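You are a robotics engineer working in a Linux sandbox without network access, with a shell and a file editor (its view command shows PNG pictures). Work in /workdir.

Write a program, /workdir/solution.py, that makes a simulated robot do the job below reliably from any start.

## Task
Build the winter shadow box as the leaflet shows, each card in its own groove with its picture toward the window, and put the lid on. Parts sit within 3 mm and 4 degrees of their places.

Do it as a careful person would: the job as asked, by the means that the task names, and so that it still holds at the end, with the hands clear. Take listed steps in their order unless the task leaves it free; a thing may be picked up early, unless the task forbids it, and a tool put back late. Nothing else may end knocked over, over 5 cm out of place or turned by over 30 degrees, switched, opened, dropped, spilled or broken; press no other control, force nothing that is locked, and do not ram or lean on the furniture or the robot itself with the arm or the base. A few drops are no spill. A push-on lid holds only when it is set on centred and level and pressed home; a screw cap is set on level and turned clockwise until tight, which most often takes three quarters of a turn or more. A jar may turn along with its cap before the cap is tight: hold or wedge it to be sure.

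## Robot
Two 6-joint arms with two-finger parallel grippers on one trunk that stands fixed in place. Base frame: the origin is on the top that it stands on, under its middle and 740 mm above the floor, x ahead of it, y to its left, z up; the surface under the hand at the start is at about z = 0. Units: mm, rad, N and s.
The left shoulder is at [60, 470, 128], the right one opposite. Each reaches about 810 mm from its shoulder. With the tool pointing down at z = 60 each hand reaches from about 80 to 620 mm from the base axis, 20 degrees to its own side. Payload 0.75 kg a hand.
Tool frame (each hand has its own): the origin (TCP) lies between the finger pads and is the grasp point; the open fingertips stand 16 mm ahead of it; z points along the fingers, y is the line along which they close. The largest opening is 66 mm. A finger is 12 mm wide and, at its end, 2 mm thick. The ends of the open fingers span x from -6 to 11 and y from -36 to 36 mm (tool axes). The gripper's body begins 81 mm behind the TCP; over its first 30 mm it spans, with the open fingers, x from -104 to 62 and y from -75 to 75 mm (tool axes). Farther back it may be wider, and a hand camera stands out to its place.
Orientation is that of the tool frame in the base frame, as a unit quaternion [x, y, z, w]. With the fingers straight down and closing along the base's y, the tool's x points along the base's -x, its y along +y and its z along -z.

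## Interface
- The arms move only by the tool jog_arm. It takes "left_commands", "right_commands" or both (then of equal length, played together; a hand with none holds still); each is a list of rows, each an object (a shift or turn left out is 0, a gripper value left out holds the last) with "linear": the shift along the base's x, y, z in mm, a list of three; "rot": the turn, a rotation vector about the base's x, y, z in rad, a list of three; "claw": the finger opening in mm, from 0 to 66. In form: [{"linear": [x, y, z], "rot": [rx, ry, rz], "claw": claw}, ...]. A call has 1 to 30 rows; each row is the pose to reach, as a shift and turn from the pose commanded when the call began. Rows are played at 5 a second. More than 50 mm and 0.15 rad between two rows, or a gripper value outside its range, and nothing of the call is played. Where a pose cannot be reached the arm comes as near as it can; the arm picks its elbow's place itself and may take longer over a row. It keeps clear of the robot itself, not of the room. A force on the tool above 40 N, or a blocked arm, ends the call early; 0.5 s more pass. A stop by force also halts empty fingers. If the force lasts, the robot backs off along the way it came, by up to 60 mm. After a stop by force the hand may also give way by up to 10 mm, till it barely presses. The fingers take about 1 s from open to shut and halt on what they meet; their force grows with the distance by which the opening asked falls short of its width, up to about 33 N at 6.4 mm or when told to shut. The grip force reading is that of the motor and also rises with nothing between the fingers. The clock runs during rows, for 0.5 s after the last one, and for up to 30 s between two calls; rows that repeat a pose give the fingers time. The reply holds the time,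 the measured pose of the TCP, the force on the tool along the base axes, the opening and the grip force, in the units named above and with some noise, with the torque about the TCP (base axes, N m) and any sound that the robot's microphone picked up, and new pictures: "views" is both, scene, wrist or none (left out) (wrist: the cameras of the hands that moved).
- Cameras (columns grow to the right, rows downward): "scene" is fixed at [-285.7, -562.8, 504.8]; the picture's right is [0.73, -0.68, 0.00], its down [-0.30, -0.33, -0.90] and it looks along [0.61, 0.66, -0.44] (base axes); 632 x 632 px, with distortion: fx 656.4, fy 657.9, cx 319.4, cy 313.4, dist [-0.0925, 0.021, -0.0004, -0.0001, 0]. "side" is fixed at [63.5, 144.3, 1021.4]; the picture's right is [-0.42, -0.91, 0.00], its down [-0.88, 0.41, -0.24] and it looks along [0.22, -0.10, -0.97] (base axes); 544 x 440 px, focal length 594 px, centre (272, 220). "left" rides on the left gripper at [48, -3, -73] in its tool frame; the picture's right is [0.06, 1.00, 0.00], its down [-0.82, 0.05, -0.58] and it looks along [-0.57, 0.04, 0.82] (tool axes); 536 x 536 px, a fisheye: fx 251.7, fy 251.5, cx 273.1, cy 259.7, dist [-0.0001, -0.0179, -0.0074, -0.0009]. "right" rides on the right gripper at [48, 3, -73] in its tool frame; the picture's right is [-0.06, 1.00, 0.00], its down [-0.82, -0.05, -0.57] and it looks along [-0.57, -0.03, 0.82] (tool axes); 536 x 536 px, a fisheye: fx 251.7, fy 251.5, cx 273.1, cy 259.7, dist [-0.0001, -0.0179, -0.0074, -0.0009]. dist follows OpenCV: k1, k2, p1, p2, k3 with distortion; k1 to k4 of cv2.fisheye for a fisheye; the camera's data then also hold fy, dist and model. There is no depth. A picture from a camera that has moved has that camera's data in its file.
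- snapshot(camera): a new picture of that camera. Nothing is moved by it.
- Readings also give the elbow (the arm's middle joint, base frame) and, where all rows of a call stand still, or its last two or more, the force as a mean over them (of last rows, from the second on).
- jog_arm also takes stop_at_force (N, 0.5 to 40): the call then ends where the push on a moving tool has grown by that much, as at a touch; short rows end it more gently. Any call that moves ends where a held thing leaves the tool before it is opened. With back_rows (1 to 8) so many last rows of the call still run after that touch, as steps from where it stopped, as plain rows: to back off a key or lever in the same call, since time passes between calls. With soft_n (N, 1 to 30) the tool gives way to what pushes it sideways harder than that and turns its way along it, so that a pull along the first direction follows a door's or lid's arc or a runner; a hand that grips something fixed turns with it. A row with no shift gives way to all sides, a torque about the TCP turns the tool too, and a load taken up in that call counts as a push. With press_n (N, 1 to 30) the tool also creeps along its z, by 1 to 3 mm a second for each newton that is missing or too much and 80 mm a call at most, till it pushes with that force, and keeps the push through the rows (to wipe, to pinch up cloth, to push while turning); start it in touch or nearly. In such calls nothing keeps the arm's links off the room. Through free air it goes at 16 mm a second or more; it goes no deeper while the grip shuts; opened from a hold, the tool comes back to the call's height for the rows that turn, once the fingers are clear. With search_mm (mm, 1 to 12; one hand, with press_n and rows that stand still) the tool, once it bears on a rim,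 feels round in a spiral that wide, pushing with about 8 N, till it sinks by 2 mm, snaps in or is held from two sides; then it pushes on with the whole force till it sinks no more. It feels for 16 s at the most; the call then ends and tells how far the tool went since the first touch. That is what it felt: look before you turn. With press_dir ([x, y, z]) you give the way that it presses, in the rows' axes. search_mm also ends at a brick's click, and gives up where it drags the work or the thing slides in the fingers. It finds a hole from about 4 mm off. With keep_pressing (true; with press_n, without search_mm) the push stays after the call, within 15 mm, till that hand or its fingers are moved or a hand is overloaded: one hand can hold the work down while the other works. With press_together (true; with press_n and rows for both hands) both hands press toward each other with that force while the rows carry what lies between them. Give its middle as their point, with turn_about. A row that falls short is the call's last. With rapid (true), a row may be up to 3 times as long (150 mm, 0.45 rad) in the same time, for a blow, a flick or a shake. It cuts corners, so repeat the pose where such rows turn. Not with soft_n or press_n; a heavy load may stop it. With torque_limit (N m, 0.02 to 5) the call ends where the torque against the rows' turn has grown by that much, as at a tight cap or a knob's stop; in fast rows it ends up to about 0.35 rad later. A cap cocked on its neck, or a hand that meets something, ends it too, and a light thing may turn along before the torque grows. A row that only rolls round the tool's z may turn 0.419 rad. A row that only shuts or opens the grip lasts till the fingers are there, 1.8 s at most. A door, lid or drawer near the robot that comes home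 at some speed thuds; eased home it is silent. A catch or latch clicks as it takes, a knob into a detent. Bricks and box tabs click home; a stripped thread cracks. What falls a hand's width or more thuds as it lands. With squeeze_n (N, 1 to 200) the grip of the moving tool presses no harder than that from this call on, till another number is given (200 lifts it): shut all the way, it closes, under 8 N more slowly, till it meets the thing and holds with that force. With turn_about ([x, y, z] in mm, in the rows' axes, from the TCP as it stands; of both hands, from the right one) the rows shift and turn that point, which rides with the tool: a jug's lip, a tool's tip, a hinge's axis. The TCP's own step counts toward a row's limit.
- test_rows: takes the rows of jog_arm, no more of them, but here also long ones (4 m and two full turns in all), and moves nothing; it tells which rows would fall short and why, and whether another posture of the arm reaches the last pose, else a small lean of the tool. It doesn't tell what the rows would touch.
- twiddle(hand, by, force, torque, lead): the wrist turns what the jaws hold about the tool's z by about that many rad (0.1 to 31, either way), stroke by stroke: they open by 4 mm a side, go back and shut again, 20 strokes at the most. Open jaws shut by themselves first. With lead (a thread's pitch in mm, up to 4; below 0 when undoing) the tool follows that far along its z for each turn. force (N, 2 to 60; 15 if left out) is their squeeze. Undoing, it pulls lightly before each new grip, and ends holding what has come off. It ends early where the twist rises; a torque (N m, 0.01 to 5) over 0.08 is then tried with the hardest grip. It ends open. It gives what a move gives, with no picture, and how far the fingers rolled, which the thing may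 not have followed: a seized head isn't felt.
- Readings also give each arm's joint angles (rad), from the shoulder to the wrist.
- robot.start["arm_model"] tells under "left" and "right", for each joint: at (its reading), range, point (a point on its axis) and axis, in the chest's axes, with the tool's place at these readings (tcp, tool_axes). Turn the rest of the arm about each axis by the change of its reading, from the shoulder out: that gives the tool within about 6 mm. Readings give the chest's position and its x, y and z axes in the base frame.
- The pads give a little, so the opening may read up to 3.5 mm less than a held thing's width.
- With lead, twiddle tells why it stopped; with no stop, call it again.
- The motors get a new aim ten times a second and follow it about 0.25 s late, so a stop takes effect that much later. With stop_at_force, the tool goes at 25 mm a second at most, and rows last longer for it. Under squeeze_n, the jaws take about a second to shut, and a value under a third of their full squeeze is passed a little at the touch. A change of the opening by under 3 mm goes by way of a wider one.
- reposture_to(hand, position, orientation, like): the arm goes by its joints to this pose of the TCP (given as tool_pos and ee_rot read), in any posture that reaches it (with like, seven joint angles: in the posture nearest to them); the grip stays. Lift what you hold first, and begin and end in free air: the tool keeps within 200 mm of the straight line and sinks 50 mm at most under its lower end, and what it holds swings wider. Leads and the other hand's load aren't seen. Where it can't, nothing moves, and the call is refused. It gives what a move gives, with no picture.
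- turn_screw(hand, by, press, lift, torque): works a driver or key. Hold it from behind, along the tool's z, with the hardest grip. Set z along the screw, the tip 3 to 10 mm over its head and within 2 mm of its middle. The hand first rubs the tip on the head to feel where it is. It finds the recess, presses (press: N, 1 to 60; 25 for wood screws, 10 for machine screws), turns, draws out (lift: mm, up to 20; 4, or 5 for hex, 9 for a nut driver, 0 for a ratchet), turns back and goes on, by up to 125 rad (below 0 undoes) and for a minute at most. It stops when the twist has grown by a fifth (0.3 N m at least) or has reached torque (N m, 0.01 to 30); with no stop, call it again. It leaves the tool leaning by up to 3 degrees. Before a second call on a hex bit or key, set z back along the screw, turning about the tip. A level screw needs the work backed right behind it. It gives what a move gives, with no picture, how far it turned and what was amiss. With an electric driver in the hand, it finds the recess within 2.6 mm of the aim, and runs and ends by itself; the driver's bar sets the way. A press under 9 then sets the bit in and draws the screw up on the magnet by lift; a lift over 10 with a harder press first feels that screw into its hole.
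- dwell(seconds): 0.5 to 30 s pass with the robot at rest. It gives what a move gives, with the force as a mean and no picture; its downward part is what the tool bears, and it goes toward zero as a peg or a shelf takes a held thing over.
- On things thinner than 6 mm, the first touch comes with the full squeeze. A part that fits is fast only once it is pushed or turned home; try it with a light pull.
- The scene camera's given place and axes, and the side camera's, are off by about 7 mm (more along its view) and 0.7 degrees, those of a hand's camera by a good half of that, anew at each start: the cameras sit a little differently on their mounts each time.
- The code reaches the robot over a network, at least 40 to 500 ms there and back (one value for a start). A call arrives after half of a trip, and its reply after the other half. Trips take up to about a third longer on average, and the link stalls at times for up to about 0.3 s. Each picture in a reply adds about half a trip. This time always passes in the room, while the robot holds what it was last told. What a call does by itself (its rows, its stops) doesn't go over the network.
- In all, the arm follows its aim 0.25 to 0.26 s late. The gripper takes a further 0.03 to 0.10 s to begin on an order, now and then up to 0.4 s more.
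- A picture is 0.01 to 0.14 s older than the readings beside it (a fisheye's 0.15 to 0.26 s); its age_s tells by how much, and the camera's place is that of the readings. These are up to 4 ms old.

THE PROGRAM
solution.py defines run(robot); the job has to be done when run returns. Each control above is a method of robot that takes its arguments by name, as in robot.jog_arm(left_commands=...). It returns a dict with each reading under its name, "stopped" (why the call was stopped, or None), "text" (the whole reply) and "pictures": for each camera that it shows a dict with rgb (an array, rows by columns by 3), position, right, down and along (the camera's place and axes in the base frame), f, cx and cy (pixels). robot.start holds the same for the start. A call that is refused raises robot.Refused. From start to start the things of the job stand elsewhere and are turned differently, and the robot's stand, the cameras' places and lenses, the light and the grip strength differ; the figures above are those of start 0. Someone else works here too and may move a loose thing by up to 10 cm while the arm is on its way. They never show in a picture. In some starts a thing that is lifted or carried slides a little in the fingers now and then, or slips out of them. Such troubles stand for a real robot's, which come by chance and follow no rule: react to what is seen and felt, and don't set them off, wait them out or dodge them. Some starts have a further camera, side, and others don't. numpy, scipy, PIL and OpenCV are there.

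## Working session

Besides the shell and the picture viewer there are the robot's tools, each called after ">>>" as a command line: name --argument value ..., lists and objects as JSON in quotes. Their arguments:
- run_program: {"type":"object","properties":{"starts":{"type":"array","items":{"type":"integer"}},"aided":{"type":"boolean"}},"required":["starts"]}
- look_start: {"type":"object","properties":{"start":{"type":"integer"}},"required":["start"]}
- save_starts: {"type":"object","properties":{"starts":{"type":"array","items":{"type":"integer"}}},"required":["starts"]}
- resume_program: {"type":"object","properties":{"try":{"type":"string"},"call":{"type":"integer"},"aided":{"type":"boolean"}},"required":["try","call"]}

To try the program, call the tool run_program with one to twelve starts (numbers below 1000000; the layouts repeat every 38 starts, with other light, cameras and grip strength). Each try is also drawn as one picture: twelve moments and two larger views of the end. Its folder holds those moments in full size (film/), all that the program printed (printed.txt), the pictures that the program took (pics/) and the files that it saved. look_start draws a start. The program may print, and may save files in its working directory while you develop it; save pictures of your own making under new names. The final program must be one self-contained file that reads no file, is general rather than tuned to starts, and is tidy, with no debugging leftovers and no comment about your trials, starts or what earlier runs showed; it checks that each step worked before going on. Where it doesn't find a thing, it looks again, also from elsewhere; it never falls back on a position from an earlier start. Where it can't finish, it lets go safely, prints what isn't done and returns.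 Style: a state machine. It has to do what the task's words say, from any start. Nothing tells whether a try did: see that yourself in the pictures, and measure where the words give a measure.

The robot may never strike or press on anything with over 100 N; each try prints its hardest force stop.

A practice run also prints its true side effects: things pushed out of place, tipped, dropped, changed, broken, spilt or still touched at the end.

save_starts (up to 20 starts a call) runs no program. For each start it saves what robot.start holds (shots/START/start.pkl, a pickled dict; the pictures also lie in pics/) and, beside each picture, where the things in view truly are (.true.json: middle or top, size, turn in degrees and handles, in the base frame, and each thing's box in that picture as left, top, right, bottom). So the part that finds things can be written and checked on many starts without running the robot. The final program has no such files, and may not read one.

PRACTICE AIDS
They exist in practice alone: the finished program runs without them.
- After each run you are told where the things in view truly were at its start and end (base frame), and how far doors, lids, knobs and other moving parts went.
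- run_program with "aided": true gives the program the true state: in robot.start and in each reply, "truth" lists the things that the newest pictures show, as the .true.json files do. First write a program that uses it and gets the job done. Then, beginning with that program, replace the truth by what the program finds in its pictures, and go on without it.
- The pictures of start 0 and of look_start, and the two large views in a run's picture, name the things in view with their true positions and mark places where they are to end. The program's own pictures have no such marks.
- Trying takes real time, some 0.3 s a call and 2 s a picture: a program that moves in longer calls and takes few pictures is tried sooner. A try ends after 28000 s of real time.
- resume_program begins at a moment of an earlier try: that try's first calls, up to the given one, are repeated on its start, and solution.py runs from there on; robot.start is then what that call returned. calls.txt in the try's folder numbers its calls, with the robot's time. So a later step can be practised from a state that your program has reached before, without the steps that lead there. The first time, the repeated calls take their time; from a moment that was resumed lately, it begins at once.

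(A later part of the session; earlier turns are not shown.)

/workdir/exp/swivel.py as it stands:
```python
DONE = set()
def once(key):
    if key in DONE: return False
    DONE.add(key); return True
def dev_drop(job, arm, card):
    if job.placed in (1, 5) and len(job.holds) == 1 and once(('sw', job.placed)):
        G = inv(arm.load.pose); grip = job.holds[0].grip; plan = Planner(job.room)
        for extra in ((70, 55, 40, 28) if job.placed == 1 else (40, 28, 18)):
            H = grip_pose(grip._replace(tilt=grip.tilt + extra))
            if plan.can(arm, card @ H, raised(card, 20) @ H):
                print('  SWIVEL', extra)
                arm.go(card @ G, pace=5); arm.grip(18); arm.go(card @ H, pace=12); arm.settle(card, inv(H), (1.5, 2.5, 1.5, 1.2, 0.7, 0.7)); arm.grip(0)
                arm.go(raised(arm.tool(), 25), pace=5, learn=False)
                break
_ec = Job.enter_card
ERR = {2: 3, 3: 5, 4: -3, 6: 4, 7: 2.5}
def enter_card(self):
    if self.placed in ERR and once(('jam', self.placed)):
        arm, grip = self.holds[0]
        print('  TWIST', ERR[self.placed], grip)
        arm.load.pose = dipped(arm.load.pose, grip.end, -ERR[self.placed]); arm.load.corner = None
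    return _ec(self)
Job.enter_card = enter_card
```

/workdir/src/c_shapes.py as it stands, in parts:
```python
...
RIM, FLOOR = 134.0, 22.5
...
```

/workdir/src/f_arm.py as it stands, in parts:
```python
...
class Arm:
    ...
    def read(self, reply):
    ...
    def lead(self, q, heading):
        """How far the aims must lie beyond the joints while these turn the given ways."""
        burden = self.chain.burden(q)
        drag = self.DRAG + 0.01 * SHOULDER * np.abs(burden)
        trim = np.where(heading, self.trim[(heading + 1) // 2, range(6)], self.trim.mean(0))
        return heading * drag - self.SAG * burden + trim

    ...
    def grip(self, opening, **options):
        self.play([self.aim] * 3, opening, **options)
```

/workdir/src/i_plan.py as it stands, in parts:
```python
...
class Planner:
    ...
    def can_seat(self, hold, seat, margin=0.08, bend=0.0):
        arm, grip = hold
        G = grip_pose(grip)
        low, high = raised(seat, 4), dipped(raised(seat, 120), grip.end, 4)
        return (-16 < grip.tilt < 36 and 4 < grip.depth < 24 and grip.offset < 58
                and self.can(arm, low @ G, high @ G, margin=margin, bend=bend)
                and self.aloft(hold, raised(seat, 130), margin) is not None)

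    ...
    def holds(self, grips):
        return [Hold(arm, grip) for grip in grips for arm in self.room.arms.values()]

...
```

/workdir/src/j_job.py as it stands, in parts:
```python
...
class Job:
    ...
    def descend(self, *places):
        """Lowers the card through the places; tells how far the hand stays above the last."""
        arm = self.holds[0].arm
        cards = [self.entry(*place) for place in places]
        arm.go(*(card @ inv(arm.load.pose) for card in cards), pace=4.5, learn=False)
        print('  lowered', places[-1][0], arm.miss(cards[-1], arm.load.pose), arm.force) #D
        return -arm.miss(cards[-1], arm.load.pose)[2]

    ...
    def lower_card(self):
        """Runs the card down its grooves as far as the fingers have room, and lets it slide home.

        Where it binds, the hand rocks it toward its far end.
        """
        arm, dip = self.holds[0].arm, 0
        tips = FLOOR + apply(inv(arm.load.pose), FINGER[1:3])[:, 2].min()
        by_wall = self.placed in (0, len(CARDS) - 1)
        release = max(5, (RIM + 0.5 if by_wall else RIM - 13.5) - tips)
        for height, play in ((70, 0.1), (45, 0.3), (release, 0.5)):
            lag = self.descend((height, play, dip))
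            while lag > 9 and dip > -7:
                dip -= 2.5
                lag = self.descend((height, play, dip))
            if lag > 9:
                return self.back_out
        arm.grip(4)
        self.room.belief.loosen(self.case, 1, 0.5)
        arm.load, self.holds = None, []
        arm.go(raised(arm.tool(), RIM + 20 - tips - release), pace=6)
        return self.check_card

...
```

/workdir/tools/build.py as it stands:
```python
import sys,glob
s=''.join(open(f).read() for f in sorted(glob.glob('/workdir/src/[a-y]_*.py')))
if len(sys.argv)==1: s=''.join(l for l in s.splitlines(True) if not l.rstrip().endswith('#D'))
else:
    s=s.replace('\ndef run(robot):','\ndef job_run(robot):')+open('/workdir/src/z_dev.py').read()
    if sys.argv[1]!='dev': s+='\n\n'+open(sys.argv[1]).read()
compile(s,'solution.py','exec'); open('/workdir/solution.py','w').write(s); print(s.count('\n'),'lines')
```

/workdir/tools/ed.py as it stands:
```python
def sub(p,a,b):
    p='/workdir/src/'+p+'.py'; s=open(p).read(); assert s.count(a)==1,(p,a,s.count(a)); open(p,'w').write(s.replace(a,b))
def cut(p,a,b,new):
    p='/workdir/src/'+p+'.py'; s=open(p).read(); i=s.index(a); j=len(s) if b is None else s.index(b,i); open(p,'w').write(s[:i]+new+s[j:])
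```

>>> run_program --starts '[76,80,83,52,70]'

```text
start 76: the program ran to its end; ended at 835 s after 351 calls; force stops 0; side effects: none; picture: runs/031_start76/film.png
truly, at the start (base frame, mm): shadow box case middle [263.0, 97.0, 67.0], turned 82.0 degrees; foil card middle [344.0, 322.0, 61.0], turned -82.0 degrees; sky card middle [284.0, -89.0, 61.0], turned -90.0 degrees; mountain card middle [225.0, 306.0, 61.0], turned -82.0 degrees; forest card middle [364.0, -89.0, 61.0], turned -90.0 degrees; village card middle [304.0, 317.0, 61.0], turned -82.0 degrees; snowman card middle [244.0, -89.0, 61.0], turned -90.0 degrees; tree card middle [324.0, -89.0, 61.0], turned -90.0 degrees; arch card middle [265.0, 311.0, 61.0], turned -82.0 degrees; shadow box lid middle [180.0, -256.0, 17.0], turned 16.0 degrees; slotted rack middle [303.0, -89.0, 10.0], turned -90.0 degrees; slotted rack middle [286.0, 314.0, 10.0], turned -82.0 degrees; leaflet middle [558.0, 19.0, 131.0], turned -92.0 degrees; lock bar middle [337.0, -374.0, 10.0], turned -90.0 degrees; letter u block middle [222.0, -381.0, 12.0], turned -93.0 degrees; letter e block middle [376.0, -442.0, 12.0], turned -87.0 degrees
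truly, at the end (base frame, mm): shadow box case middle [265.0, 96.0, 67.0], turned 80.0 degrees; foil card middle [227.0, 102.0, 75.0], turned 80.0 degrees; sky card middle [237.0, 100.0, 75.0], turned 80.0 degrees; mountain card middle [249.0, 98.0, 75.0], turned 80.0 degrees; forest card middle [259.0, 96.0, 75.0], turned 80.0 degrees; village card middle [270.0, 95.0, 75.0], turned 80.0 degrees; snowman card middle [281.0, 93.0, 75.0], turned 80.0 degrees; tree card middle [229.0, 305.0, 61.0], turned -82.0 degrees; arch card middle [265.0, 311.0, 61.0], turned -82.0 degrees; shadow box lid middle [180.0, -256.0, 17.0], turned 16.0 degrees; letter i block middle [220.0, -504.0, 12.0], turned -90.0 degrees; letter e block middle [302.0, -500.0, 12.0], turned -92.0 degrees; letter r block middle [222.0, -443.0, 12.0], turned -97.0 degrees; spacing block middle [297.0, -443.0, 9.0], turned -95.0 degrees; letter u block middle [222.0, -381.0, 12.0], turned -93.0 degrees; letter h block middle [377.0, -501.0, 12.0], turned -91.0 degrees
Not done: the tree card, the arch card, the lid | push 0 insp 6 back 2 HO 4 setbacks ['no grip takes the card to its groove', 'no grip takes the card to its groove', 'no grip takes the card to its groove', 'no grip takes the card to its groove', 'no grip takes the card to its groove', 'no grip takes the card to its groove', 'no grip takes the card to its groove', 'no grip takes the card to its groove', 'no grip takes the card to its groove']

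start 80: the program ran to its end; ended at 669 s after 338 calls; force stops 0; side effects: none; picture: runs/031_start80/film.png
truly, at the start (base frame, mm): shadow box case middle [219.0, 98.0, 67.0], turned -93.0 degrees; foil card middle [347.0, 288.0, 61.0], turned -120.0 degrees; sky card middle [263.0, -84.0, 61.0], turned -87.0 degrees; mountain card middle [243.0, 348.0, 61.0], turned -120.0 degrees; forest card middle [342.0, -79.0, 61.0], turned -87.0 degrees; village card middle [312.0, 308.0, 61.0], turned -120.0 degrees; snowman card middle [223.0, -86.0, 61.0], turned -87.0 degrees; tree card middle [303.0, -82.0, 61.0], turned -87.0 degrees; arch card middle [277.0, 328.0, 61.0], turned -120.0 degrees; shadow box lid middle [334.0, -257.0, 17.0], turned 166.0 degrees; slotted rack middle [296.0, 317.0, 10.0], turned -120.0 degrees; slotted rack middle [281.0, -83.0, 10.0], turned -87.0 degrees; leaflet middle [559.0, 91.0, 131.0], turned -89.0 degrees; lock bar middle [337.0, -374.0, 10.0], turned -90.0 degrees; letter u block middle [222.0, -381.0, 12.0], turned -93.0 degrees
truly, at the end (base frame, mm): shadow box case middle [220.0, 104.0, 67.0], turned -94.0 degrees; foil card middle [258.0, 101.0, 75.0], turned -94.0 degrees; sky card middle [248.0, 102.0, 75.0], turned -94.0 degrees; mountain card middle [236.0, 102.0, 75.0], turned -94.0 degrees; forest card middle [225.0, 103.0, 75.0], turned -94.0 degrees; village card middle [215.0, 104.0, 75.0], turned -94.0 degrees; snowman card middle [203.0, 105.0, 75.0], turned -94.0 degrees; tree card middle [192.0, 105.0, 75.0], turned -94.0 degrees; arch card middle [182.0, 107.0, 75.0], turned -94.0 degrees; shadow box lid middle [220.0, 104.0, 145.0], turned 86.0 degrees; letter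 i block middle [220.0, -504.0, 12.0], turned -90.0 degrees; letter e block middle [301.0, -500.0, 12.0], turned -92.0 degrees; letter r block middle [222.0, -443.0, 12.0], turned -97.0 degrees; spacing block middle [297.0, -443.0, 9.0], turned -95.0 degrees; letter u block middle [222.0, -381.0, 12.0], turned -93.0 degrees; letter h block middle [377.0, -501.0, 12.0], turned -91.0 degrees
The shadow box is built and closed. | push 0 insp 5 back 0 HO 0 setbacks []

start 83: the program ran to its end; ended at 1029 s after 464 calls; force stops 0; side effects: none; picture: runs/031_start83/film.png
truly, at the start (base frame, mm): shadow box case middle [411.0, 141.0, 67.0], turned 103.0 degrees; foil card middle [290.0, 309.0, 61.0], turned -80.0 degrees; sky card middle [190.0, 94.0, 60.0], turned -112.0 degrees; mountain card middle [172.0, 288.0, 61.0], turned -80.0 degrees; forest card middle [265.0, 63.0, 61.0], turned -112.0 degrees; village card middle [251.0, 302.0, 61.0], turned -80.0 degrees; snowman card middle [153.0, 109.0, 59.0], turned -112.0 degrees; tree card middle [227.0, 79.0, 61.0], turned -112.0 degrees; arch card middle [211.0, 295.0, 61.0], turned -80.0 degrees; shadow box lid middle [293.0, -194.0, 17.0], turned -46.0 degrees; letter i block middle [270.0, -454.0, 12.0], turned -90.0 degrees; letter e block middle [351.0, -450.0, 12.0], turned -92.0 degrees; slotted rack middle [232.0, 299.0, 10.0], turned -80.0 degrees; letter r block middle [272.0, -393.0, 12.0], turned -97.0 degrees; spacing block middle [347.0, -393.0, 9.0], turned -95.0 degrees; letter h block middle [427.0, -451.0, 12.0], turned -91.0 degrees
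truly, at the end (base frame, mm): shadow box case middle [413.0, 145.0, 67.0], turned 103.0 degrees; foil card middle [375.0, 136.0, 75.0], turned 103.0 degrees; sky card middle [386.0, 139.0, 75.0], turned 103.0 degrees; mountain card middle [397.0, 141.0, 75.0], turned 103.0 degrees; forest card middle [407.0, 144.0, 75.0], turned 103.0 degrees; village card middle [419.0, 147.0, 75.0], turned 103.0 degrees; snowman card middle [429.0, 149.0, 75.0], turned 103.0 degrees; tree card middle [439.0, 152.0, 75.0], turned 103.0 degrees; arch card middle [451.0, 154.0, 75.0], turned 103.0 degrees; shadow box lid middle [413.0, 145.0, 145.0], turned 104.0 degrees; letter i block middle [270.0, -454.0, 12.0], turned -90.0 degrees; letter r block middle [272.0, -393.0, 12.0], turned -97.0 degrees; letter e block middle [351.0, -450.0, 12.0], turned -92.0 degrees; steel chase middle [312.0, -610.0, 8.0], turned -90.0 degrees; spacing block middle [347.0, -393.0, 9.0], turned -95.0 degrees; letter u block middle [272.0, -331.0, 12.0], turned -93.0 degrees
The shadow box is built and closed. | push 0 insp 10 back 1 HO 6 setbacks []

start 52: the program ran to its end; ended at 1183 s after 500 calls; force stops 0; side effects: none; picture: runs/031_start52/film.png
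truly, at the start (base frame, mm): shadow box case middle [380.0, 144.0, 67.0], turned 130.0 degrees; foil card middle [290.0, 376.0, 61.0], turned -67.0 degrees; sky card middle [313.0, -37.0, 61.0], turned -90.0 degrees; mountain card middle [179.0, 330.0, 61.0], turned -67.0 degrees; forest card middle [393.0, -37.0, 61.0], turned -90.0 degrees; village card middle [253.0, 361.0, 61.0], turned -67.0 degrees; snowman card middle [274.0, -37.0, 61.0], turned -90.0 degrees; tree card middle [354.0, -37.0, 61.0], turned -90.0 degrees; arch card middle [216.0, 345.0, 61.0], turned -67.0 degrees; shadow box lid middle [338.0, -189.0, 17.0], turned -179.0 degrees; slotted rack middle [332.0, -37.0, 10.0], turned -90.0 degrees; slotted rack middle [236.0, 354.0, 10.0], turned -67.0 degrees; leaflet middle [609.0, 110.0, 131.0], turned -93.0 degrees; lock bar middle [387.0, -324.0, 10.0], turned -90.0 degrees; letter u block middle [272.0, -331.0, 12.0], turned -93.0 degrees; spacing block middle [347.0, -393.0, 9.0], turned -95.0 degrees
truly, at the end (base frame, mm): shadow box case middle [375.0, 157.0, 67.0], turned 134.0 degrees; foil card middle [347.0, 131.0, 75.0], turned 134.0 degrees; sky card middle [355.0, 138.0, 75.0], turned 134.0 degrees; mountain card middle [363.0, 146.0, 75.0], turned 134.0 degrees; forest card middle [371.0, 153.0, 75.0], turned 134.0 degrees; village card middle [379.0, 161.0, 75.0], turned 134.0 degrees; snowman card middle [386.0, 168.0, 75.0], turned 134.0 degrees; tree card middle [395.0, 176.0, 75.0], turned 134.0 degrees; arch card middle [403.0, 184.0, 75.0], turned 134.0 degrees; shadow box lid middle [375.0, 157.0, 145.0], turned -47.0 degrees; letter i block middle [270.0, -454.0, 12.0], turned -90.0 degrees; letter e block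 middle [352.0, -450.0, 12.0], turned -92.0 degrees; letter r block middle [272.0, -393.0, 12.0], turned -97.0 degrees; steel chase middle [312.0, -610.0, 8.0], turned -90.0 degrees; spacing block middle [347.0, -393.0, 9.0], turned -95.0 degrees; slotted rack middle [236.0, 354.0, 10.0], turned -67.0 degrees
The shadow box is built and closed. | push 0 insp 11 back 1 HO 4 setbacks []

start 70: the program ran to its end; ended at 1105 s after 429 calls; force stops 0; side effects: none; picture: runs/031_start70/film.png
truly, at the start (base frame, mm): shadow box case middle [332.0, 91.0, 67.0], turned -171.0 degrees; foil card middle [399.0, 274.0, 61.0], turned -118.0 degrees; sky card middle [250.0, -90.0, 61.0], turned -89.0 degrees; mountain card middle [294.0, 331.0, 61.0], turned -118.0 degrees; forest card middle [330.0, -89.0, 61.0], turned -89.0 degrees; village card middle [364.0, 293.0, 61.0], turned -118.0 degrees; snowman card middle [210.0, -91.0, 61.0], turned -89.0 degrees; tree card middle [290.0, -90.0, 61.0], turned -89.0 degrees; arch card middle [329.0, 312.0, 61.0], turned -118.0 degrees; shadow box lid middle [175.0, -270.0, 17.0], turned 9.0 degrees; slotted rack middle [268.0, -90.0, 10.0], turned -89.0 degrees; slotted rack middle [348.0, 302.0, 10.0], turned -118.0 degrees; leaflet middle [567.0, 75.0, 131.0], turned -89.0 degrees; lock bar middle [337.0, -374.0, 10.0], turned -90.0 degrees; letter u block middle [222.0, -381.0, 12.0], turned -93.0 degrees; letter e block middle [376.0, -442.0, 12.0], turned -87.0 degrees
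truly, at the end (base frame, mm): shadow box case middle [342.0, 93.0, 67.0], turned -172.0 degrees; foil card middle [346.0, 55.0, 75.0], turned -172.0 degrees; sky card middle [345.0, 66.0, 75.0], turned -173.0 degrees; mountain card middle [344.0, 77.0, 75.0], turned -172.0 degrees; forest card middle [342.0, 88.0, 75.0], turned -172.0 degrees; village card middle [341.0, 99.0, 75.0], turned -172.0 degrees; snowman card middle [339.0, 110.0, 75.0], turned -172.0 degrees; tree card middle [338.0, 121.0, 75.0], turned -173.0 degrees; arch card middle [336.0, 131.0, 75.0], turned -172.0 degrees; shadow box lid middle [342.0, 93.0, 145.0], turned 7.0 degrees; letter i block middle [220.0, -504.0, 12.0], turned -90.0 degrees; letter e block middle [302.0, -500.0, 12.0], turned -92.0 degrees; letter r block middle [222.0, -443.0, 12.0], turned -97.0 degrees; spacing block middle [297.0, -443.0, 9.0], turned -95.0 degrees; letter u block middle [222.0, -381.0, 12.0], turned -93.0 degrees; letter h block middle [377.0, -501.0, 12.0], turned -91.0 degrees
The shadow box is built and closed. | push 0 insp 6 back 1 HO 4 setbacks []
```

```bash
cd /workdir && ls runs | tail -8; for s in 76 80 83 52 70; do echo "#### $s"; grep -E "SWIVEL|TWIST|lowered|back_out|load fit|in hand|setback|hand_over" runs/031_start$s/trace.txt | grep -v "lid in" | awk '/TWIST|SWIVEL/{c=9} /back_out|setback|hand_over/{print; next} c>0{print; c--}' | cut -c1-130 | head -60; done | head -210
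```

```text
029_start76
029_start80
029_start83
031_start52
031_start70
031_start76
031_start80
031_start83
#### 76
== hand_over 1
  TWIST 3 Grip(end=1, tilt=0, offset=32, depth=14)
  lowered 92 [ 1.32 -0.45  0.64  0.02 -0.05  0.32] [-4.6  7.1 -5.3]
  lowered 70 [  2.47   3.83 -12.92   1.07  -1.25   0.12] [ 2.7 -3.9 23.3]
  lowered 70 [ 2.07  0.89 -4.58  0.53 -0.64  0.16] [-3.3  5.2  0.2]
  lowered 45 [ 2.47  0.16 -2.79  0.28 -0.42  0.27] [ 0.4 -4.2  5.7]
  lowered 6.504472449241703 [ 4.07  0.3  -3.16  0.38 -0.48  0.35] [ 0.6 -5.8  6.1]
== hand_over 3
  load fit 0.8 57 9
  load fit 0.7 59 9
  in hand [-1.19  0.02  0.4   0.25  0.28 -0.14]
  TWIST 5 Grip(end=-1, tilt=np.float64(0.09353791988796285), offset=np.float64(30.36999932505768), depth=np.float64(15.66999396001
  lowered 92 [-1.08  1.35 -1.92  0.14  0.14 -0.12] [  6.8 -15.3   7.5]
  lowered 70 [  3.78   1.89 -18.28   1.28  -2.07   0.15] [  4.3 -11.7  17.5]
  lowered 70 [  7.03   1.65 -17.56   1.5   -2.31   0.37] [  4.5 -13.5  17.1]
  lowered 70 [ 10.12   1.09 -17.29   1.73  -2.71   0.51] [  3.8 -14.4  17.6]
  lowered 70 [ 13.1    1.56 -15.36   1.55  -2.57   0.39] [  3.1 -12.7  28.5]
== back_out 3
  load fit 0.76 91 9
  in hand [-10.26   0.19  11.56   0.16 -11.32   0.49]
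  lowered 92 [-0.2  -0.5  -0.47 -0.14  0.03  0.03] [  7.3 -13.7   5.6]
  TWIST -3 Grip(end=1, tilt=0, offset=32, depth=14)
  lowered 92 [-0.06  0.1  -1.25  0.22 -0.08  0.18] [-4.   9.7 -4.6]
  lowered 70 [-1.44  0.73 -1.91  0.11 -0.15  0.14] [1.2 0.7 9.4]
  lowered 45 [-3.14  0.46 -0.24 -0.07  0.16  0.01] [1.4 1.3 6. ]
  lowered 9.889435691083648 [-3.24  0.8  -0.08 -0.09  0.33 -0.06] [1.1 2.  5.6]
== hand_over 5
  load fit 0.72 46 9
  load fit 0.68 54 9
  in hand [-2.08 -0.56 -1.36  0.05 -0.4   0.44]
  lowered 92 [ 0.17  0.15 -1.58  0.13 -0.41 -0.23] [  8.3 -15.    6.5]
== hand_over 6
  TWIST 4 Grip(end=-1, tilt=np.float64(-9.775930237255155), offset=np.float64(47.75698151515421), depth=np.float64(14.082608117039
  lowered 92 [-0.75  0.24 -2.75  0.12 -0.08  0.12] [  7.5 -13.4   8.4]
  lowered 70 [  2.18   0.32 -14.92   1.06  -1.33  -0.07] [  5.9 -10.   13.1]
  lowered 70 [  5.49  -0.26 -13.61   1.1   -1.66   0.05] [  6.  -10.   13.1]
  lowered 70 [  8.33  -1.15 -13.24   0.87  -1.79  -0.05] [  5.5 -13.5  12. ]
  lowered 70 [ 8.57 -1.37 -9.39  0.74 -1.81 -0.01] [  5.9 -13.   10.4]
== back_out 6
  load fit 0.82 109 9
  in hand [ -8.76  -0.99  12.25  -0.29 -11.21  -0.37]
setback: no grip takes the card to its groove
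setback: no grip takes the card to its groove
setback: no grip takes the card to its groove
setback: no grip takes the card to its groove
setback: no grip takes the card to its groove
setback: no grip takes the card to its groove
setback: no grip takes the card to its groove
setback: no grip takes the card to its groove
setback: no grip takes the card to its groove
#### 80
  TWIST 3 Grip(end=-1, tilt=0, offset=32, depth=14)
  lowered 92 [-1.23  0.77 -2.41  0.08  0.58  0.04] [-3.5  7.4 -3.5]
  lowered 70 [ -2.52  -3.12 -16.63  -1.13   1.95   0.02] [ 3.  -2.9 30.3]
  lowered 70 [-1.76 -1.81 -9.33 -0.51  0.92  0.02] [-2.6  7.5  6.2]
  lowered 70 [-2.28  0.42 -2.86 -0.11  0.71  0.15] [-4.9  7.9 -5.4]
  lowered 45 [-3.31  0.39 -2.11 -0.12  0.85 -0.14] [ 0.7 -5.2  6.1]
  lowered 6.55696738170424 [-4.72  0.27 -2.74 -0.09  0.98  0.16] [ 0.3 -6.7  5.6]
  TWIST 5 Grip(end=-1, tilt=20, offset=20, depth=14)
  lowered 92 [-1.93 -1.04 -0.58 -0.19  0.36 -0.31] [-4.7  9.4 -2.6]
  lowered 70 [ -5.63  -6.8  -19.5   -1.34   2.32  -0.68] [-0.1  9.5 27.6]
  lowered 70 [ -5.38  -2.72 -10.53  -0.86   1.47  -0.23] [-1.9  6.5  8. ]
  lowered 70 [-5.79 -0.58 -2.75 -0.18  0.92  0.14] [-2.3  2.4 -3. ]
  lowered 45 [-4.91  0.35 -2.6  -0.09  0.8   0.15] [ 0.6 -4.5  6.6]
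  lowered 6.268279146492773 [-3.96  0.41 -3.56 -0.08  0.78 -0.04] [-0.6 -5.2  6. ]
  load fit 0.79 99 9
  in hand [ 0.83  0.12 -9.05  0.42  8.2  -0.49]
  TWIST -3 Grip(end=-1, tilt=np.float64(10.57565350663777), offset=np.float64(31.21498580647622), depth=np.float64(8.4816617369397
  lowered 92 [ 0.2  -0.36 -1.75 -0.21  0.19  0.32] [-2.7  8.1 -2.1]
  lowered 70 [ 1.47 -1.08 -3.84 -0.38  0.12  0.  ] [1.  1.5 9. ]
  lowered 45 [ 1.21 -0.25  0.34 -0.21 -0.14  0.11] [1.7 1.7 6.4]
  lowered 5 [ 1.07 -0.51 -0.5  -0.2  -0.04 -0.09] [0.  1.7 5.1]
  SWIVEL 18
  load fit 0.59 41 31
  in hand [ -5.41  -1.53 -12.61   0.27  18.62  -0.06]
  lowered 92 [-0.77 -0.61 -0.86 -0.01  0.33  0.02] [-3.4  8.2 -1.9]
  lowered 70 [-0.07 -0.48 -0.51 -0.35  0.09  0.01] [ 0.8 -0.6  4.7]
  lowered 45 [ 0.06  0.26  0.4  -0.05 -0.07 -0.25] [ 0.  -1.6  5. ]
  lowered 5.685986640151725 [ 0.21  0.51  0.61  0.22 -0.13  0.05] [ 0.2 -1.   4.9]
  load fit 0.71 61 9
  in hand [-0.77 -1.71 -0.74  0.02  0.35 -0.3 ]
  TWIST 4 Grip(end=-1, tilt=np.float64(10.675351364905058), offset=np.float64(25.113319196033046), depth=np.float64(11.70980892118
  lowered 92 [-1.88 -0.19 -0.23  0.19  0.13 -0.33] [-3.5  5.9 -3.2]
  lowered 70 [ -4.15  -3.23 -14.23  -0.69   1.6   -0.18] [ 2.  -0.6 26.8]
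  lowered 70 [-4.93 -0.78 -1.07  0.07  0.54 -0.01] [-4.1  5.2 -3.7]
  lowered 45 [-3.54 -0.31 -0.37 -0.14  0.51  0.51] [-1.2 -4.9  6.8]
  lowered 5 [-4.88  1.23 -1.82  0.24  0.7   0.28] [-0.1 -5.2  6.3]
  TWIST 2.5 Grip(end=1, tilt=0, offset=32, depth=14)
  lowered 92 [ 0.94 -0.27  0.24 -0.2  -0.13  0.02] [  2.8 -13.9   5.7]
  lowered 70 [ 1.16 -1.01 -5.55 -0.44  0.32 -0.07] [  3.1 -10.3   7.5]
  lowered 45 [-0.3  -0.79 -5.14 -0.22  0.59  0.06] [ 0.9 -0.4 10.4]
  lowered 19.32556993220743 [ 0.06 -0.34 -2.71 -0.16  0.32 -0.3 ] [0.3 0.  8.1]
  load fit 0.72 62 9
  load fit 0.74 66 9
  load fit 0.76 69 9
#### 83
  SWIVEL 40
  load fit 0.64 47 13
  in hand [  7.8   -0.94 -21.23   0.72 -39.28  -0.11]
== hand_over 1
  load fit 0.66 37 9
== hand_over 1
  load fit 0.77 99 9
  in hand [ 0.27 -4.61  2.63 -0.14 -0.44  0.47]
== hand_over 1
  load fit 0.65 33 9
  load fit 0.82 110 9
  in hand [ 0.43 -0.97  1.66  0.02 -0.   -0.08]
  TWIST 3 Grip(end=1, tilt=np.float64(2.2214764817589283), offset=np.float64(30.264498426368323), depth=np.float64(16.610113138124
  lowered 92 [ 0.88 -0.06 -1.55  0.01 -0.13 -0.01] [-8.6  7.5 -5.7]
  lowered 70 [  1.94   2.39 -11.22   1.01  -0.94   0.14] [ 3.2 -1.6 17.2]
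  lowered 70 [ 1.66 -0.55 -1.14  0.19 -0.23  0.12] [-9.3  7.5 -5.1]
  lowered 45 [ 2.8  -0.7  -1.44  0.1  -0.31  0.17] [ 2.9 -3.3  5.5]
  lowered 8.35377122698506 [ 4.03  0.33 -1.44  0.4  -0.66  0.3 ] [ 2.3 -5.2  5.3]
  TWIST 5 Grip(end=1, tilt=0, offset=32, depth=14)
  lowered 92 [ 1.58 -0.69 -2.63  0.14 -0.25  0.06] [-5.8  3.5 -1.3]
  lowered 70 [  2.92   3.89 -19.49   1.31  -1.95  -0.23] [ 4.  -0.2 28.8]
  lowered 70 [  0.51   3.88 -19.51   1.26  -1.79  -0.25] [-11.2  12.   10.1]
  lowered 70 [ -2.2    4.91 -19.64   1.37  -1.48  -0.34] [-11.7  12.7  12.4]
  lowered 70 [ -2.03   2.47 -11.42   0.48  -0.68  -0.27] [-8.2  8.4  7.6]
== back_out 3
  load fit 0.8 101 9
  in hand [ 9.94 -0.3   7.73  0.31  9.79 -0.81]
  lowered 92 [-0.57 -1.14  0.18 -0.34  0.14 -0.02] [-10.1  10.1  -6.1]
  TWIST -3 Grip(end=1, tilt=np.float64(3.189478369376771), offset=np.float64(30.500187062747226), depth=np.float64(15.271019443612
  lowered 92 [-0.57  0.16  0.27 -0.05 -0.06  0.27] [-11.6   9.6  -6.3]
  lowered 70 [-1.55  1.87 -4.62  0.51 -0.18 -0.01] [1.  1.2 9.3]
  lowered 45 [-1.44  0.79 -0.91  0.18 -0.17  0.02] [0.9 1.  5.4]
  lowered 10.202538363246987 [-1.42  1.35 -0.53  0.18 -0.02 -0.03] [1.4 0.6 6.5]
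  SWIVEL 28
  load fit 0.71 63 9
  in hand [  4.58   0.01  -9.96   0.31 -26.97  -0.5 ]
== hand_over 5
  load fit 0.52 15 31
  load fit 0.6 31 31
== hand_over 5
  load fit 0.74 89 9
  in hand [-5.08 -5.21  1.44 -0.61 -1.06  0.16]
== hand_over 5
  load fit 0.6 31 31
  load fit 0.77 100 9
  TWIST 4 Grip(end=1, tilt=10, offset=25, depth=14)
  lowered 92 [ 1.6   0.55 -1.87  0.14 -0.32  0.22] [-9.4  5.7 -5. ]
  lowered 70 [  2.64   4.83 -18.75   1.35  -1.81  -0.4 ] [ 4.4  1.4 25.5]
  lowered 70 [  0.62   4.22 -19.02   1.32  -1.64  -0.11] [-11.4  10.9   9. ]
  lowered 70 [ 1.48  0.79 -1.61  0.32 -0.2   0.1 ] [-10.    7.7  -5.9]
  lowered 45 [  3.3    0.81 -11.13   0.81  -1.13  -0.04] [ 11.6 -10.3   8.8]
  lowered 45 [ 4.74 -0.13 -4.04  0.28 -0.93  0.08] [-8.5  4.6 -3.5]
  lowered 6.205633347229366 [ 4.33  0.35 -4.98  0.19 -0.93 -0.42] [ 3.9 -5.   6.6]
  load fit 0.75 90 9
  TWIST 2.5 Grip(end=1, tilt=np.float64(12.775884896938239), offset=np.float64(23.79371906419936), depth=np.float64(13.01386454492
  lowered 92 [ 0.64  0.4  -0.41 -0.18 -0.16 -0.23] [-10.8   6.2  -6. ]
  lowered 70 [ 1.5   1.72 -3.75  0.34 -0.66  0.08] [ 4.7 -2.6 11.9]
  lowered 45 [ 1.74  0.16 -0.52  0.24 -0.15  0.23] [ 3.6 -3.4  6. ]
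  lowered 19.55410234701546 [ 2.42  0.16  0.33  0.22 -0.47  0.18] [ 3.2 -2.4  5.6]
  load fit 0.6 29 9
#### 52
== hand_over 1
  TWIST 3 Grip(end=1, tilt=np.float64(7.018411941915352), offset=np.float64(33.496352044192946), depth=np.float64(11.5737654585390
  lowered 92 [ 1.04  0.09 -0.03  0.16 -0.58  0.15] [-5.4  5.1 -3.4]
  lowered 70 [  3.4    0.54 -17.34   0.25  -2.01   0.16] [-2.1  2.2 28. ]
  lowered 70 [  3.38   0.12 -10.38   0.2   -1.62   0.09] [-5.9  5.8  6. ]
  lowered 70 [ 2.74 -0.55  0.11  0.1  -0.61  0.03] [-5.9  5.7 -3.8]
  lowered 45 [ 5.31  0.16 -2.56  0.25 -0.79  0.05] [ 3.4 -4.6  6.4]
  lowered 5 [ 3.42 -0.42 -3.01  0.17 -0.91  0.23] [ 4.  -4.2  7.4]
== hand_over 3
  load fit 0.71 44 9
  load fit 0.78 102 9
  TWIST 5 Grip(end=1, tilt=np.float64(0.42384005865885627), offset=np.float64(31.10086078865171), depth=np.float64(15.640024900447
  lowered 92 [ 1.69  0.11 -2.    0.3  -0.47  0.04] [-5.7  6.3 -3.4]
  lowered 70 [  3.53   0.78 -19.1    0.15  -2.37  -0.01] [-3.3  4.5 23.7]
  lowered 70 [  1.67   1.1  -19.84   0.44  -2.45  -0.13] [-11.4  12.4  12.9]
  lowered 70 [ -0.7    0.75 -19.87   0.41  -2.04   0.12] [-15.5  15.1  13. ]
  lowered 70 [-0.86  0.5  -9.25  0.38 -0.73  0.06] [-7.6  6.8  6.3]
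== back_out 3
  load fit 0.8 103 9
  in hand [ 7.7  -0.58  7.47  0.34  8.69 -0.23]
  lowered 92 [ 0.51  0.25  1.77  0.09 -0.18  0.06] [-9.4  8.7 -7. ]
  TWIST -3 Grip(end=1, tilt=0, offset=32, depth=14)
  lowered 92 [-0.37  0.65 -0.06 -0.01  0.09  0.01] [-11.   10.   -5.9]
  lowered 70 [-0.42  0.53 -4.89  0.31 -0.46  0.14] [ 0.6  1.1 11.3]
  lowered 45 [-0.52  0.78  0.55  0.14  0.1   0.13] [-0.3 -0.6  7.7]
  lowered 10.83241745465331 [-2.13  0.7  -0.3   0.18  0.14  0.26] [-0.1 -0.1  6.9]
== hand_over 5
  load fit 0.55 20 31
  load fit 0.8 104 9
  in hand [ 0.26 -0.91 -0.93  0.07 -0.43  0.35]
  load fit 0.79 101 9
== hand_over 6
  TWIST 4 Grip(end=1, tilt=np.float64(0.23928331997868524), offset=np.float64(31.87516025066273), depth=np.float64(14.127128139095
  lowered 92 [ 1.34 -0.11 -0.66  0.17 -0.04 -0.25] [-9.5  9.  -5.4]
  lowered 70 [  2.83   0.71 -15.96   0.27  -1.43  -0.11] [ 2.2 -1.3 27.7]
  lowered 70 [  3.27   1.1  -12.05   0.34  -1.51  -0.23] [-11.    9.8   6.2]
  lowered 70 [ 3.02  0.15 -1.49  0.11 -0.58 -0.09] [-7.9  6.3 -3.5]
  lowered 45 [ 3.71  0.8  -1.38  0.03 -0.72 -0.02] [ 4.  -4.1  6.1]
  lowered 5.442587002665732 [ 5.19  1.78 -4.66  0.06 -0.92 -0.76] [ 4.9 -4.   6.7]
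  TWIST 2.5 Grip(end=1, tilt=0, offset=32, depth=14)
  lowered 92 [ 0.93 -0.39 -0.81 -0.02 -0.39  0.01] [-5.8  5.4 -3.9]
  lowered 70 [  2.16  -0.13 -14.15   0.09  -1.55   0.06] [ 1.   0.  21.1]
  lowered 70 [ 1.12  0.27 -1.79  0.12 -0.54 -0.04] [-8.5  6.1 -4.4]
  lowered 45 [ 2.05  0.58 -1.31  0.21 -0.5   0.01] [ 4.4 -3.2  5.6]
  lowered 19.683689846872312 [ 2.18  0.86 -2.11  0.15 -0.51 -0.1 ] [ 4.1 -3.3  6.6]
  load fit 0.81 83 9
  load fit 0.64 43 9
  load fit 0.72 58 9
#### 70
== hand_over 1
  TWIST 3 Grip(end=1, tilt=15, offset=20, depth=14)
  lowered 92 [ 0.95  1.27 -0.65  0.04 -0.31  0.11] [ 1.6 -1.6  4.7]
```

```bash
cd /workdir/tools && cat > e_tmp.py <<'EOF'
from ed import *
cut('j_job','''        Where it binds, the hand rocks it''','''        tips = FLOOR + apply''','''        A card binds if its far end trails; the hand then draws it back and lets that end lead.
        """
        arm, dip = self.holds[0].arm, -0.5
''')
cut('j_job','''        for height, play in ((70, 0.1)''','''            if lag > 9:
                return self.back_out''','''        for height, play in ((75, 0.1), (45, 0.3), (release, 0.5)):
            lag = self.descend((height, play, dip))
            while lag > 9 and dip > -6:
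                free, dip = height + lag + 8, dip - 2.5
                lag = self.descend((free, play, dip + 2.5), (free, play, dip), (height, play, dip))
''')
sub('i_plan','return (-16 < grip.tilt < 36','return (-24 < grip.tilt < 36')
EOF
python3 e_tmp.py; sed -n '/def lower_card/,/def check_card/p' ../src/j_job.py; (SW=-12 python3 dry.py 1 8 14 18 0 1 22 25 32 36 > /tmp/d1.txt &); SW=-12 python3 dry.py 3 $(seq 2 7) $(seq 9 13) 15 16 17 19 20 21 23 24 | cut -c1-200; cut -c1-200 /tmp/d1.txt; grep -E "SWIVEL|load fit|in hand|== (hand_over|inspect|back)" ../runs/031_start70/trace.txt | grep -v "lid in" | head -40
```

```text
    def lower_card(self):
        """Runs the card down its grooves as far as the fingers have room, and lets it slide home.

        A card binds if its far end trails; the hand then draws it back and lets that end lead.
        """
        arm, dip = self.holds[0].arm, -0.5
        tips = FLOOR + apply(inv(arm.load.pose), FINGER[1:3])[:, 2].min()
        by_wall = self.placed in (0, len(CARDS) - 1)
        release = max(5, (RIM + 0.5 if by_wall else RIM - 13.5) - tips)
        for height, play in ((75, 0.1), (45, 0.3), (release, 0.5)):
            lag = self.descend((height, play, dip))
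            while lag > 9 and dip > -6:
                free, dip = height + lag + 8, dip - 2.5
                lag = self.descend((free, play, dip + 2.5), (free, play, dip), (height, play, dip))
            if lag > 9:
                return self.back_out
        arm.grip(4)
        self.room.belief.loosen(self.case, 1, 0.5)
        arm.load, self.holds = None, []
        arm.go(raised(arm.tool(), RIM + 20 - tips - release), pace=6)
        return self.check_card

    def check_card(self):
2 lid:r30>case 4s
3 c1 lid:r0>rack lid:l15>case 4s
4 detourx2 lid:r30>case 5s
5 lid:r30>case 3s
6 lid:l30>case 3s
7 lid:r15>rack lid:l0>case 4s
9 lid:r30>case 3s
10 lid:r30>case 3s
11 lid:r30>case 3s
12 lid:r0>rack lid:l0>case 4s
13 lid:r30>case 3s
15 lid:r30>case 3s
16 c1 lid:l30>case 3s
17 lid:l30>case 3s
19 lid:r30>case 3s
20 lid:r30>case setback: the right arm cannot reach lid:r30>case 3s
21 lid:r30>case 3s
23 lid:r0>rack lid:l0>case 4s
24 lid:r30>case 3s
Counter({40: 397, 32: 53, 5: 4, 17: 2})
8 HO setback: the card has swivelled, and needs another grip HOx3 detour HO detour HO setback: the card has swivelled, and needs another grip HOx3 detour lid:r30>case 12s
14 HO setback: the card has swivelled, and needs another grip setback: no grip takes the card to its groovex8 Not done: the sky card, the mountain card, the forest card, the village card, the snowman 
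18 HO setback: the card has swivelled, and needs another grip setback: no grip takes the card to its groovex8 Not done: the sky card, the mountain card, the forest card, the village card, the snowman 
0 HO setback: the card has swivelled, and needs another grip HOx2 detour HO detourx2 HO detourx2 HOx2 setback: the card has swivelled, and needs another grip HOx2 detour HO detourx3 lid:r30>case 15s
1 HO setback: the card has swivelled, and needs another grip setback: no grip takes the card to its groovex8 Not done: the sky card, the mountain card, the forest card, the village card, the snowman c
== inspect_card 0
  load fit 0.63 59 31
  in hand [-0.05  2.22 -0.1  -0.22  0.    0.04]
== hand_over 1
  load fit 0.67 40 9
== inspect_card 1
  load fit 0.68 72 9
  in hand [ 0.42  1.08 -2.24 -0.02 -0.42  0.08]
== hand_over 3
  load fit 0.66 39 9
== inspect_card 3
  load fit 0.74 89 9
  in hand [-0.14  0.62 -0.96 -0.06 -0.    0.21]
== back_out 3
== inspect_card 3
  load fit 0.72 80 9
  in hand [ 7.94  0.61  9.76 -0.21 12.33  0.38]
== hand_over 5
  load fit 0.69 32 9
== inspect_card 5
  load fit 0.79 103 9
  in hand [-0.82 -1.02 -1.47  0.42 -0.16  0.08]
== hand_over 6
  load fit 0.67 40 9
== inspect_card 6
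  load fit 0.78 99 9
  in hand [-0.29 -1.06 -2.15  0.38 -0.17  0.32]
  load fit 0.67 52 9
  load fit 0.66 50 9
  load fit 0.66 48 9
  load fit 0.61 39 9
```

```bash
cd /workdir && python3 - <<'EOF'
s=open('exp/swivel.py').read()
s=s.replace("if job.placed in (1, 5) and len(job.holds) == 1 and once(('sw', job.placed)):","if job.placed in (0, 1, 4, 5) and len(job.holds) == 1 and once(('sw', job.placed)):")
s=s.replace("((70, 55, 40, 28) if job.placed == 1 else (40, 28, 18))","((80, 70, 55, 45) if job.placed < 2 else (60, 50, 35))")
s=s.replace("ERR = {2: 3, 3: 5, 4: -3, 6: 4, 7: 2.5}","ERR = {2: 3, 3: 5, 4: -4, 6: 4, 7: 6}")
open('exp/swivel.py','w').write(s)
EOF
python3 tools/build.py exp/swivel.py
```

```text
2246 lines
```

>>> run_program --starts '[76,70,57,62]'

```text
start 76: the program ran to its end; ended at 1138 s after 489 calls; force stops 0; side effects: none; picture: runs/032_start76/film.png
truly, at the start (base frame, mm): shadow box case middle [263.0, 97.0, 67.0], turned 82.0 degrees; foil card middle [344.0, 322.0, 61.0], turned -82.0 degrees; sky card middle [284.0, -89.0, 61.0], turned -90.0 degrees; mountain card middle [225.0, 306.0, 61.0], turned -82.0 degrees; forest card middle [364.0, -89.0, 61.0], turned -90.0 degrees; village card middle [304.0, 317.0, 61.0], turned -82.0 degrees; snowman card middle [244.0, -89.0, 61.0], turned -90.0 degrees; tree card middle [324.0, -89.0, 61.0], turned -90.0 degrees; arch card middle [265.0, 311.0, 61.0], turned -82.0 degrees; shadow box lid middle [180.0, -256.0, 17.0], turned 16.0 degrees; slotted rack middle [303.0, -89.0, 10.0], turned -90.0 degrees; slotted rack middle [286.0, 314.0, 10.0], turned -82.0 degrees; leaflet middle [558.0, 19.0, 131.0], turned -92.0 degrees; lock bar middle [337.0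, -374.0, 10.0], turned -90.0 degrees; letter u block middle [222.0, -381.0, 12.0], turned -93.0 degrees; letter e block middle [376.0, -442.0, 12.0], turned -87.0 degrees
truly, at the end (base frame, mm): shadow box case middle [306.0, 147.0, 67.0], turned 92.0 degrees; foil card middle [268.0, 146.0, 75.0], turned 92.0 degrees; sky card middle [278.0, 146.0, 75.0], turned 92.0 degrees; mountain card middle [289.0, 146.0, 75.0], turned 92.0 degrees; forest card middle [300.0, 146.0, 75.0], turned 92.0 degrees; village card middle [311.0, 146.0, 75.0], turned 92.0 degrees; snowman card middle [322.0, 147.0, 75.0], turned 92.0 degrees; tree card middle [333.0, 147.0, 75.0], turned 92.0 degrees; arch card middle [344.0, 148.0, 75.0], turned 92.0 degrees; shadow box lid middle [306.0, 147.0, 145.0], turned -88.0 degrees; letter i block middle [220.0, -504.0, 12.0], turned -90.0 degrees; letter e block middle [302.0, -500.0, 12.0], turned -92.0 degrees; letter r block middle [222.0, -443.0, 12.0], turned -97.0 degrees; spacing block middle [297.0, -443.0, 9.0], turned -95.0 degrees; letter u block middle [222.0, -381.0, 12.0], turned -93.0 degrees; letter h block middle [377.0, -501.0, 12.0], turned -91.0 degrees
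The shadow box is built and closed. | push 0 insp 9 back 1 HO 5 setbacks ['the case is not where it was']

start 70: the program ran to its end; ended at 1319 s after 508 calls; force stops 0; side effects: none; picture: runs/032_start70/film.png
truly, at the start (base frame, mm): shadow box case middle [332.0, 91.0, 67.0], turned -171.0 degrees; foil card middle [399.0, 274.0, 61.0], turned -118.0 degrees; sky card middle [250.0, -90.0, 61.0], turned -89.0 degrees; mountain card middle [294.0, 331.0, 61.0], turned -118.0 degrees; forest card middle [330.0, -89.0, 61.0], turned -89.0 degrees; village card middle [364.0, 293.0, 61.0], turned -118.0 degrees; snowman card middle [210.0, -91.0, 61.0], turned -89.0 degrees; tree card middle [290.0, -90.0, 61.0], turned -89.0 degrees; arch card middle [329.0, 312.0, 61.0], turned -118.0 degrees; shadow box lid middle [175.0, -270.0, 17.0], turned 9.0 degrees; slotted rack middle [268.0, -90.0, 10.0], turned -89.0 degrees; slotted rack middle [348.0, 302.0, 10.0], turned -118.0 degrees; leaflet middle [567.0, 75.0, 131.0], turned -89.0 degrees; lock bar middle [337.0, -374.0, 10.0], turned -90.0 degrees; letter u block middle [222.0, -381.0, 12.0], turned -93.0 degrees; letter e block middle [376.0, -442.0, 12.0], turned -87.0 degrees
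truly, at the end (base frame, mm): shadow box case middle [325.0, 96.0, 67.0], turned -172.0 degrees; foil card middle [331.0, 59.0, 75.0], turned -172.0 degrees; sky card middle [329.0, 69.0, 75.0], turned -172.0 degrees; mountain card middle [328.0, 80.0, 75.0], turned -172.0 degrees; forest card middle [326.0, 91.0, 75.0], turned -172.0 degrees; village card middle [324.0, 102.0, 75.0], turned -172.0 degrees; snowman card middle [323.0, 113.0, 75.0], turned -172.0 degrees; tree card middle [321.0, 123.0, 75.0], turned -172.0 degrees; arch card middle [319.0, 135.0, 75.0], turned -172.0 degrees; shadow box lid middle [325.0, 97.0, 145.0], turned -172.0 degrees; letter i block middle [220.0, -504.0, 12.0], turned -90.0 degrees; letter r block middle [222.0, -443.0, 12.0], turned -97.0 degrees; letter e block middle [302.0, -500.0, 12.0], turned -92.0 degrees; spacing block middle [297.0, -443.0, 9.0], turned -95.0 degrees; letter u block middle [222.0, -381.0, 12.0], turned -93.0 degrees; letter h block middle [377.0, -501.0, 12.0], turned -91.0 degrees
The shadow box is built and closed. | push 0 insp 10 back 1 HO 8 setbacks []

start 57: the program ran to its end; ended at 770 s after 336 calls; force stops 0; side effects: none; picture: runs/032_start57/film.png
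truly, at the start (base frame, mm): shadow box case middle [159.0, 95.0, 66.0], turned 138.0 degrees; foil card middle [301.0, 287.0, 61.0], turned -102.0 degrees; sky card middle [355.0, 34.0, 61.0], turned -88.0 degrees; mountain card middle [184.0, 312.0, 61.0], turned -102.0 degrees; forest card middle [435.0, 37.0, 61.0], turned -88.0 degrees; village card middle [262.0, 295.0, 61.0], turned -102.0 degrees; snowman card middle [316.0, 32.0, 61.0], turned -88.0 degrees; tree card middle [396.0, 35.0, 61.0], turned -88.0 degrees; arch card middle [222.0, 303.0, 61.0], turned -102.0 degrees; shadow box lid middle [162.0, -247.0, 17.0], turned -4.0 degrees; letter e block middle [301.0, -500.0, 12.0], turned -92.0 degrees; spacing block middle [297.0, -443.0, 9.0], turned -95.0 degrees; slotted rack middle [244.0, 299.0, 10.0], turned -102.0 degrees; letter e block middle [376.0, -442.0, 12.0], turned -87.0 degrees; letter r block middle [222.0, -443.0, 12.0], turned -97.0 degrees; letter h block middle [377.0, -501.0, 12.0], turned -91.0 degrees
truly, at the end (base frame, mm): shadow box case middle [160.0, 96.0, 66.0], turned 137.0 degrees; foil card middle [133.0, 68.0, 74.0], turned 137.0 degrees; sky card middle [141.0, 76.0, 74.0], turned 137.0 degrees; mountain card middle [148.0, 84.0, 74.0], turned 137.0 degrees; forest card middle [155.0, 92.0, 74.0], turned 137.0 degrees; village card middle [354.0, 35.0, 61.0], turned 92.0 degrees; snowman card middle [316.0, 32.0, 61.0], turned -88.0 degrees; tree card middle [396.0, 36.0, 61.0], turned -88.0 degrees; arch card middle [222.0, 304.0, 61.0], turned -102.0 degrees; shadow box lid middle [162.0, -247.0, 17.0], turned -4.0 degrees; letter i block middle [220.0, -504.0, 12.0], turned -90.0 degrees; letter e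 block middle [301.0, -500.0, 12.0], turned -92.0 degrees; letter r block middle [222.0, -443.0, 12.0], turned -97.0 degrees; spacing block middle [297.0, -443.0, 9.0], turned -95.0 degrees; letter h block middle [377.0, -501.0, 12.0], turned -91.0 degrees; letter u block middle [222.0, -381.0, 12.0], turned -93.0 degrees
Not done: the village card, the snowman card, the tree card, | push 0 insp 7 back 0 HO 5 setbacks ['the right arm cannot reach', 'the right arm cannot reach', 'the right arm cannot reach', 'the right arm cannot reach', 'the right arm cannot reach', 'the right arm cannot reach', 'the right arm cannot reach', 'the right arm cannot reach', 'the right arm cannot reach']

start 62: the program ran to its end; ended at 827 s after 382 calls; force stops 0; side effects: none; picture: runs/032_start62/film.png
truly, at the start (base frame, mm): shadow box case middle [87.0, 138.0, 65.0], turned 173.0 degrees; foil card middle [380.0, 173.0, 61.0], turned -60.0 degrees; sky card middle [352.0, -73.0, 61.0], turned -72.0 degrees; mountain card middle [276.0, 113.0, 61.0], turned -60.0 degrees; forest card middle [428.0, -48.0, 61.0], turned -72.0 degrees; village card middle [346.0, 153.0, 61.0], turned -60.0 degrees; snowman card middle [314.0, -85.0, 61.0], turned -72.0 degrees; tree card middle [390.0, -61.0, 61.0], turned -72.0 degrees; arch card middle [311.0, 133.0, 61.0], turned -60.0 degrees; shadow box lid middle [370.0, -250.0, 17.0], turned 2.0 degrees; slotted rack middle [370.0, -67.0, 10.0], turned -72.0 degrees; slotted rack middle [330.0, 144.0, 10.0], turned -60.0 degrees; leaflet middle [576.0, 95.0, 131.0], turned -90.0 degrees; lock bar middle [337.0, -374.0, 10.0], turned -90.0 degrees; letter u block middle [222.0, -381.0, 12.0], turned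 -93.0 degrees; letter e block middle [376.0, -442.0, 12.0], turned -87.0 degrees
truly, at the end (base frame, mm): shadow box case middle [139.0, 157.0, 66.0], turned 167.0 degrees; foil card middle [130.0, 121.0, 74.0], turned 167.0 degrees; sky card middle [132.0, 131.0, 74.0], turned 167.0 degrees; mountain card middle [135.0, 142.0, 74.0], turned 167.0 degrees; forest card middle [137.0, 153.0, 74.0], turned 167.0 degrees; village card middle [140.0, 163.0, 74.0], turned 167.0 degrees; snowman card middle [143.0, 174.0, 74.0], turned 167.0 degrees; tree card middle [145.0, 185.0, 74.0], turned 167.0 degrees; arch card middle [148.0, 195.0, 74.0], turned 167.0 degrees; shadow box lid middle [138.0, 158.0, 144.0], turned 167.0 degrees; letter i block middle [220.0, -504.0, 12.0], turned -90.0 degrees; letter e block middle [302.0, -500.0, 12.0], turned -92.0 degrees; letter r block middle [222.0, -443.0, 12.0], turned -97.0 degrees; spacing block middle [297.0, -443.0, 9.0], turned -95.0 degrees; letter u block middle [222.0, -381.0, 12.0], turned -93.0 degrees; letter h block middle [377.0, -501.0, 12.0], turned -91.0 degrees
The shadow box is built and closed. | push 0 insp 4 back 1 HO 3 setbacks ['the case is not where it was']
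```

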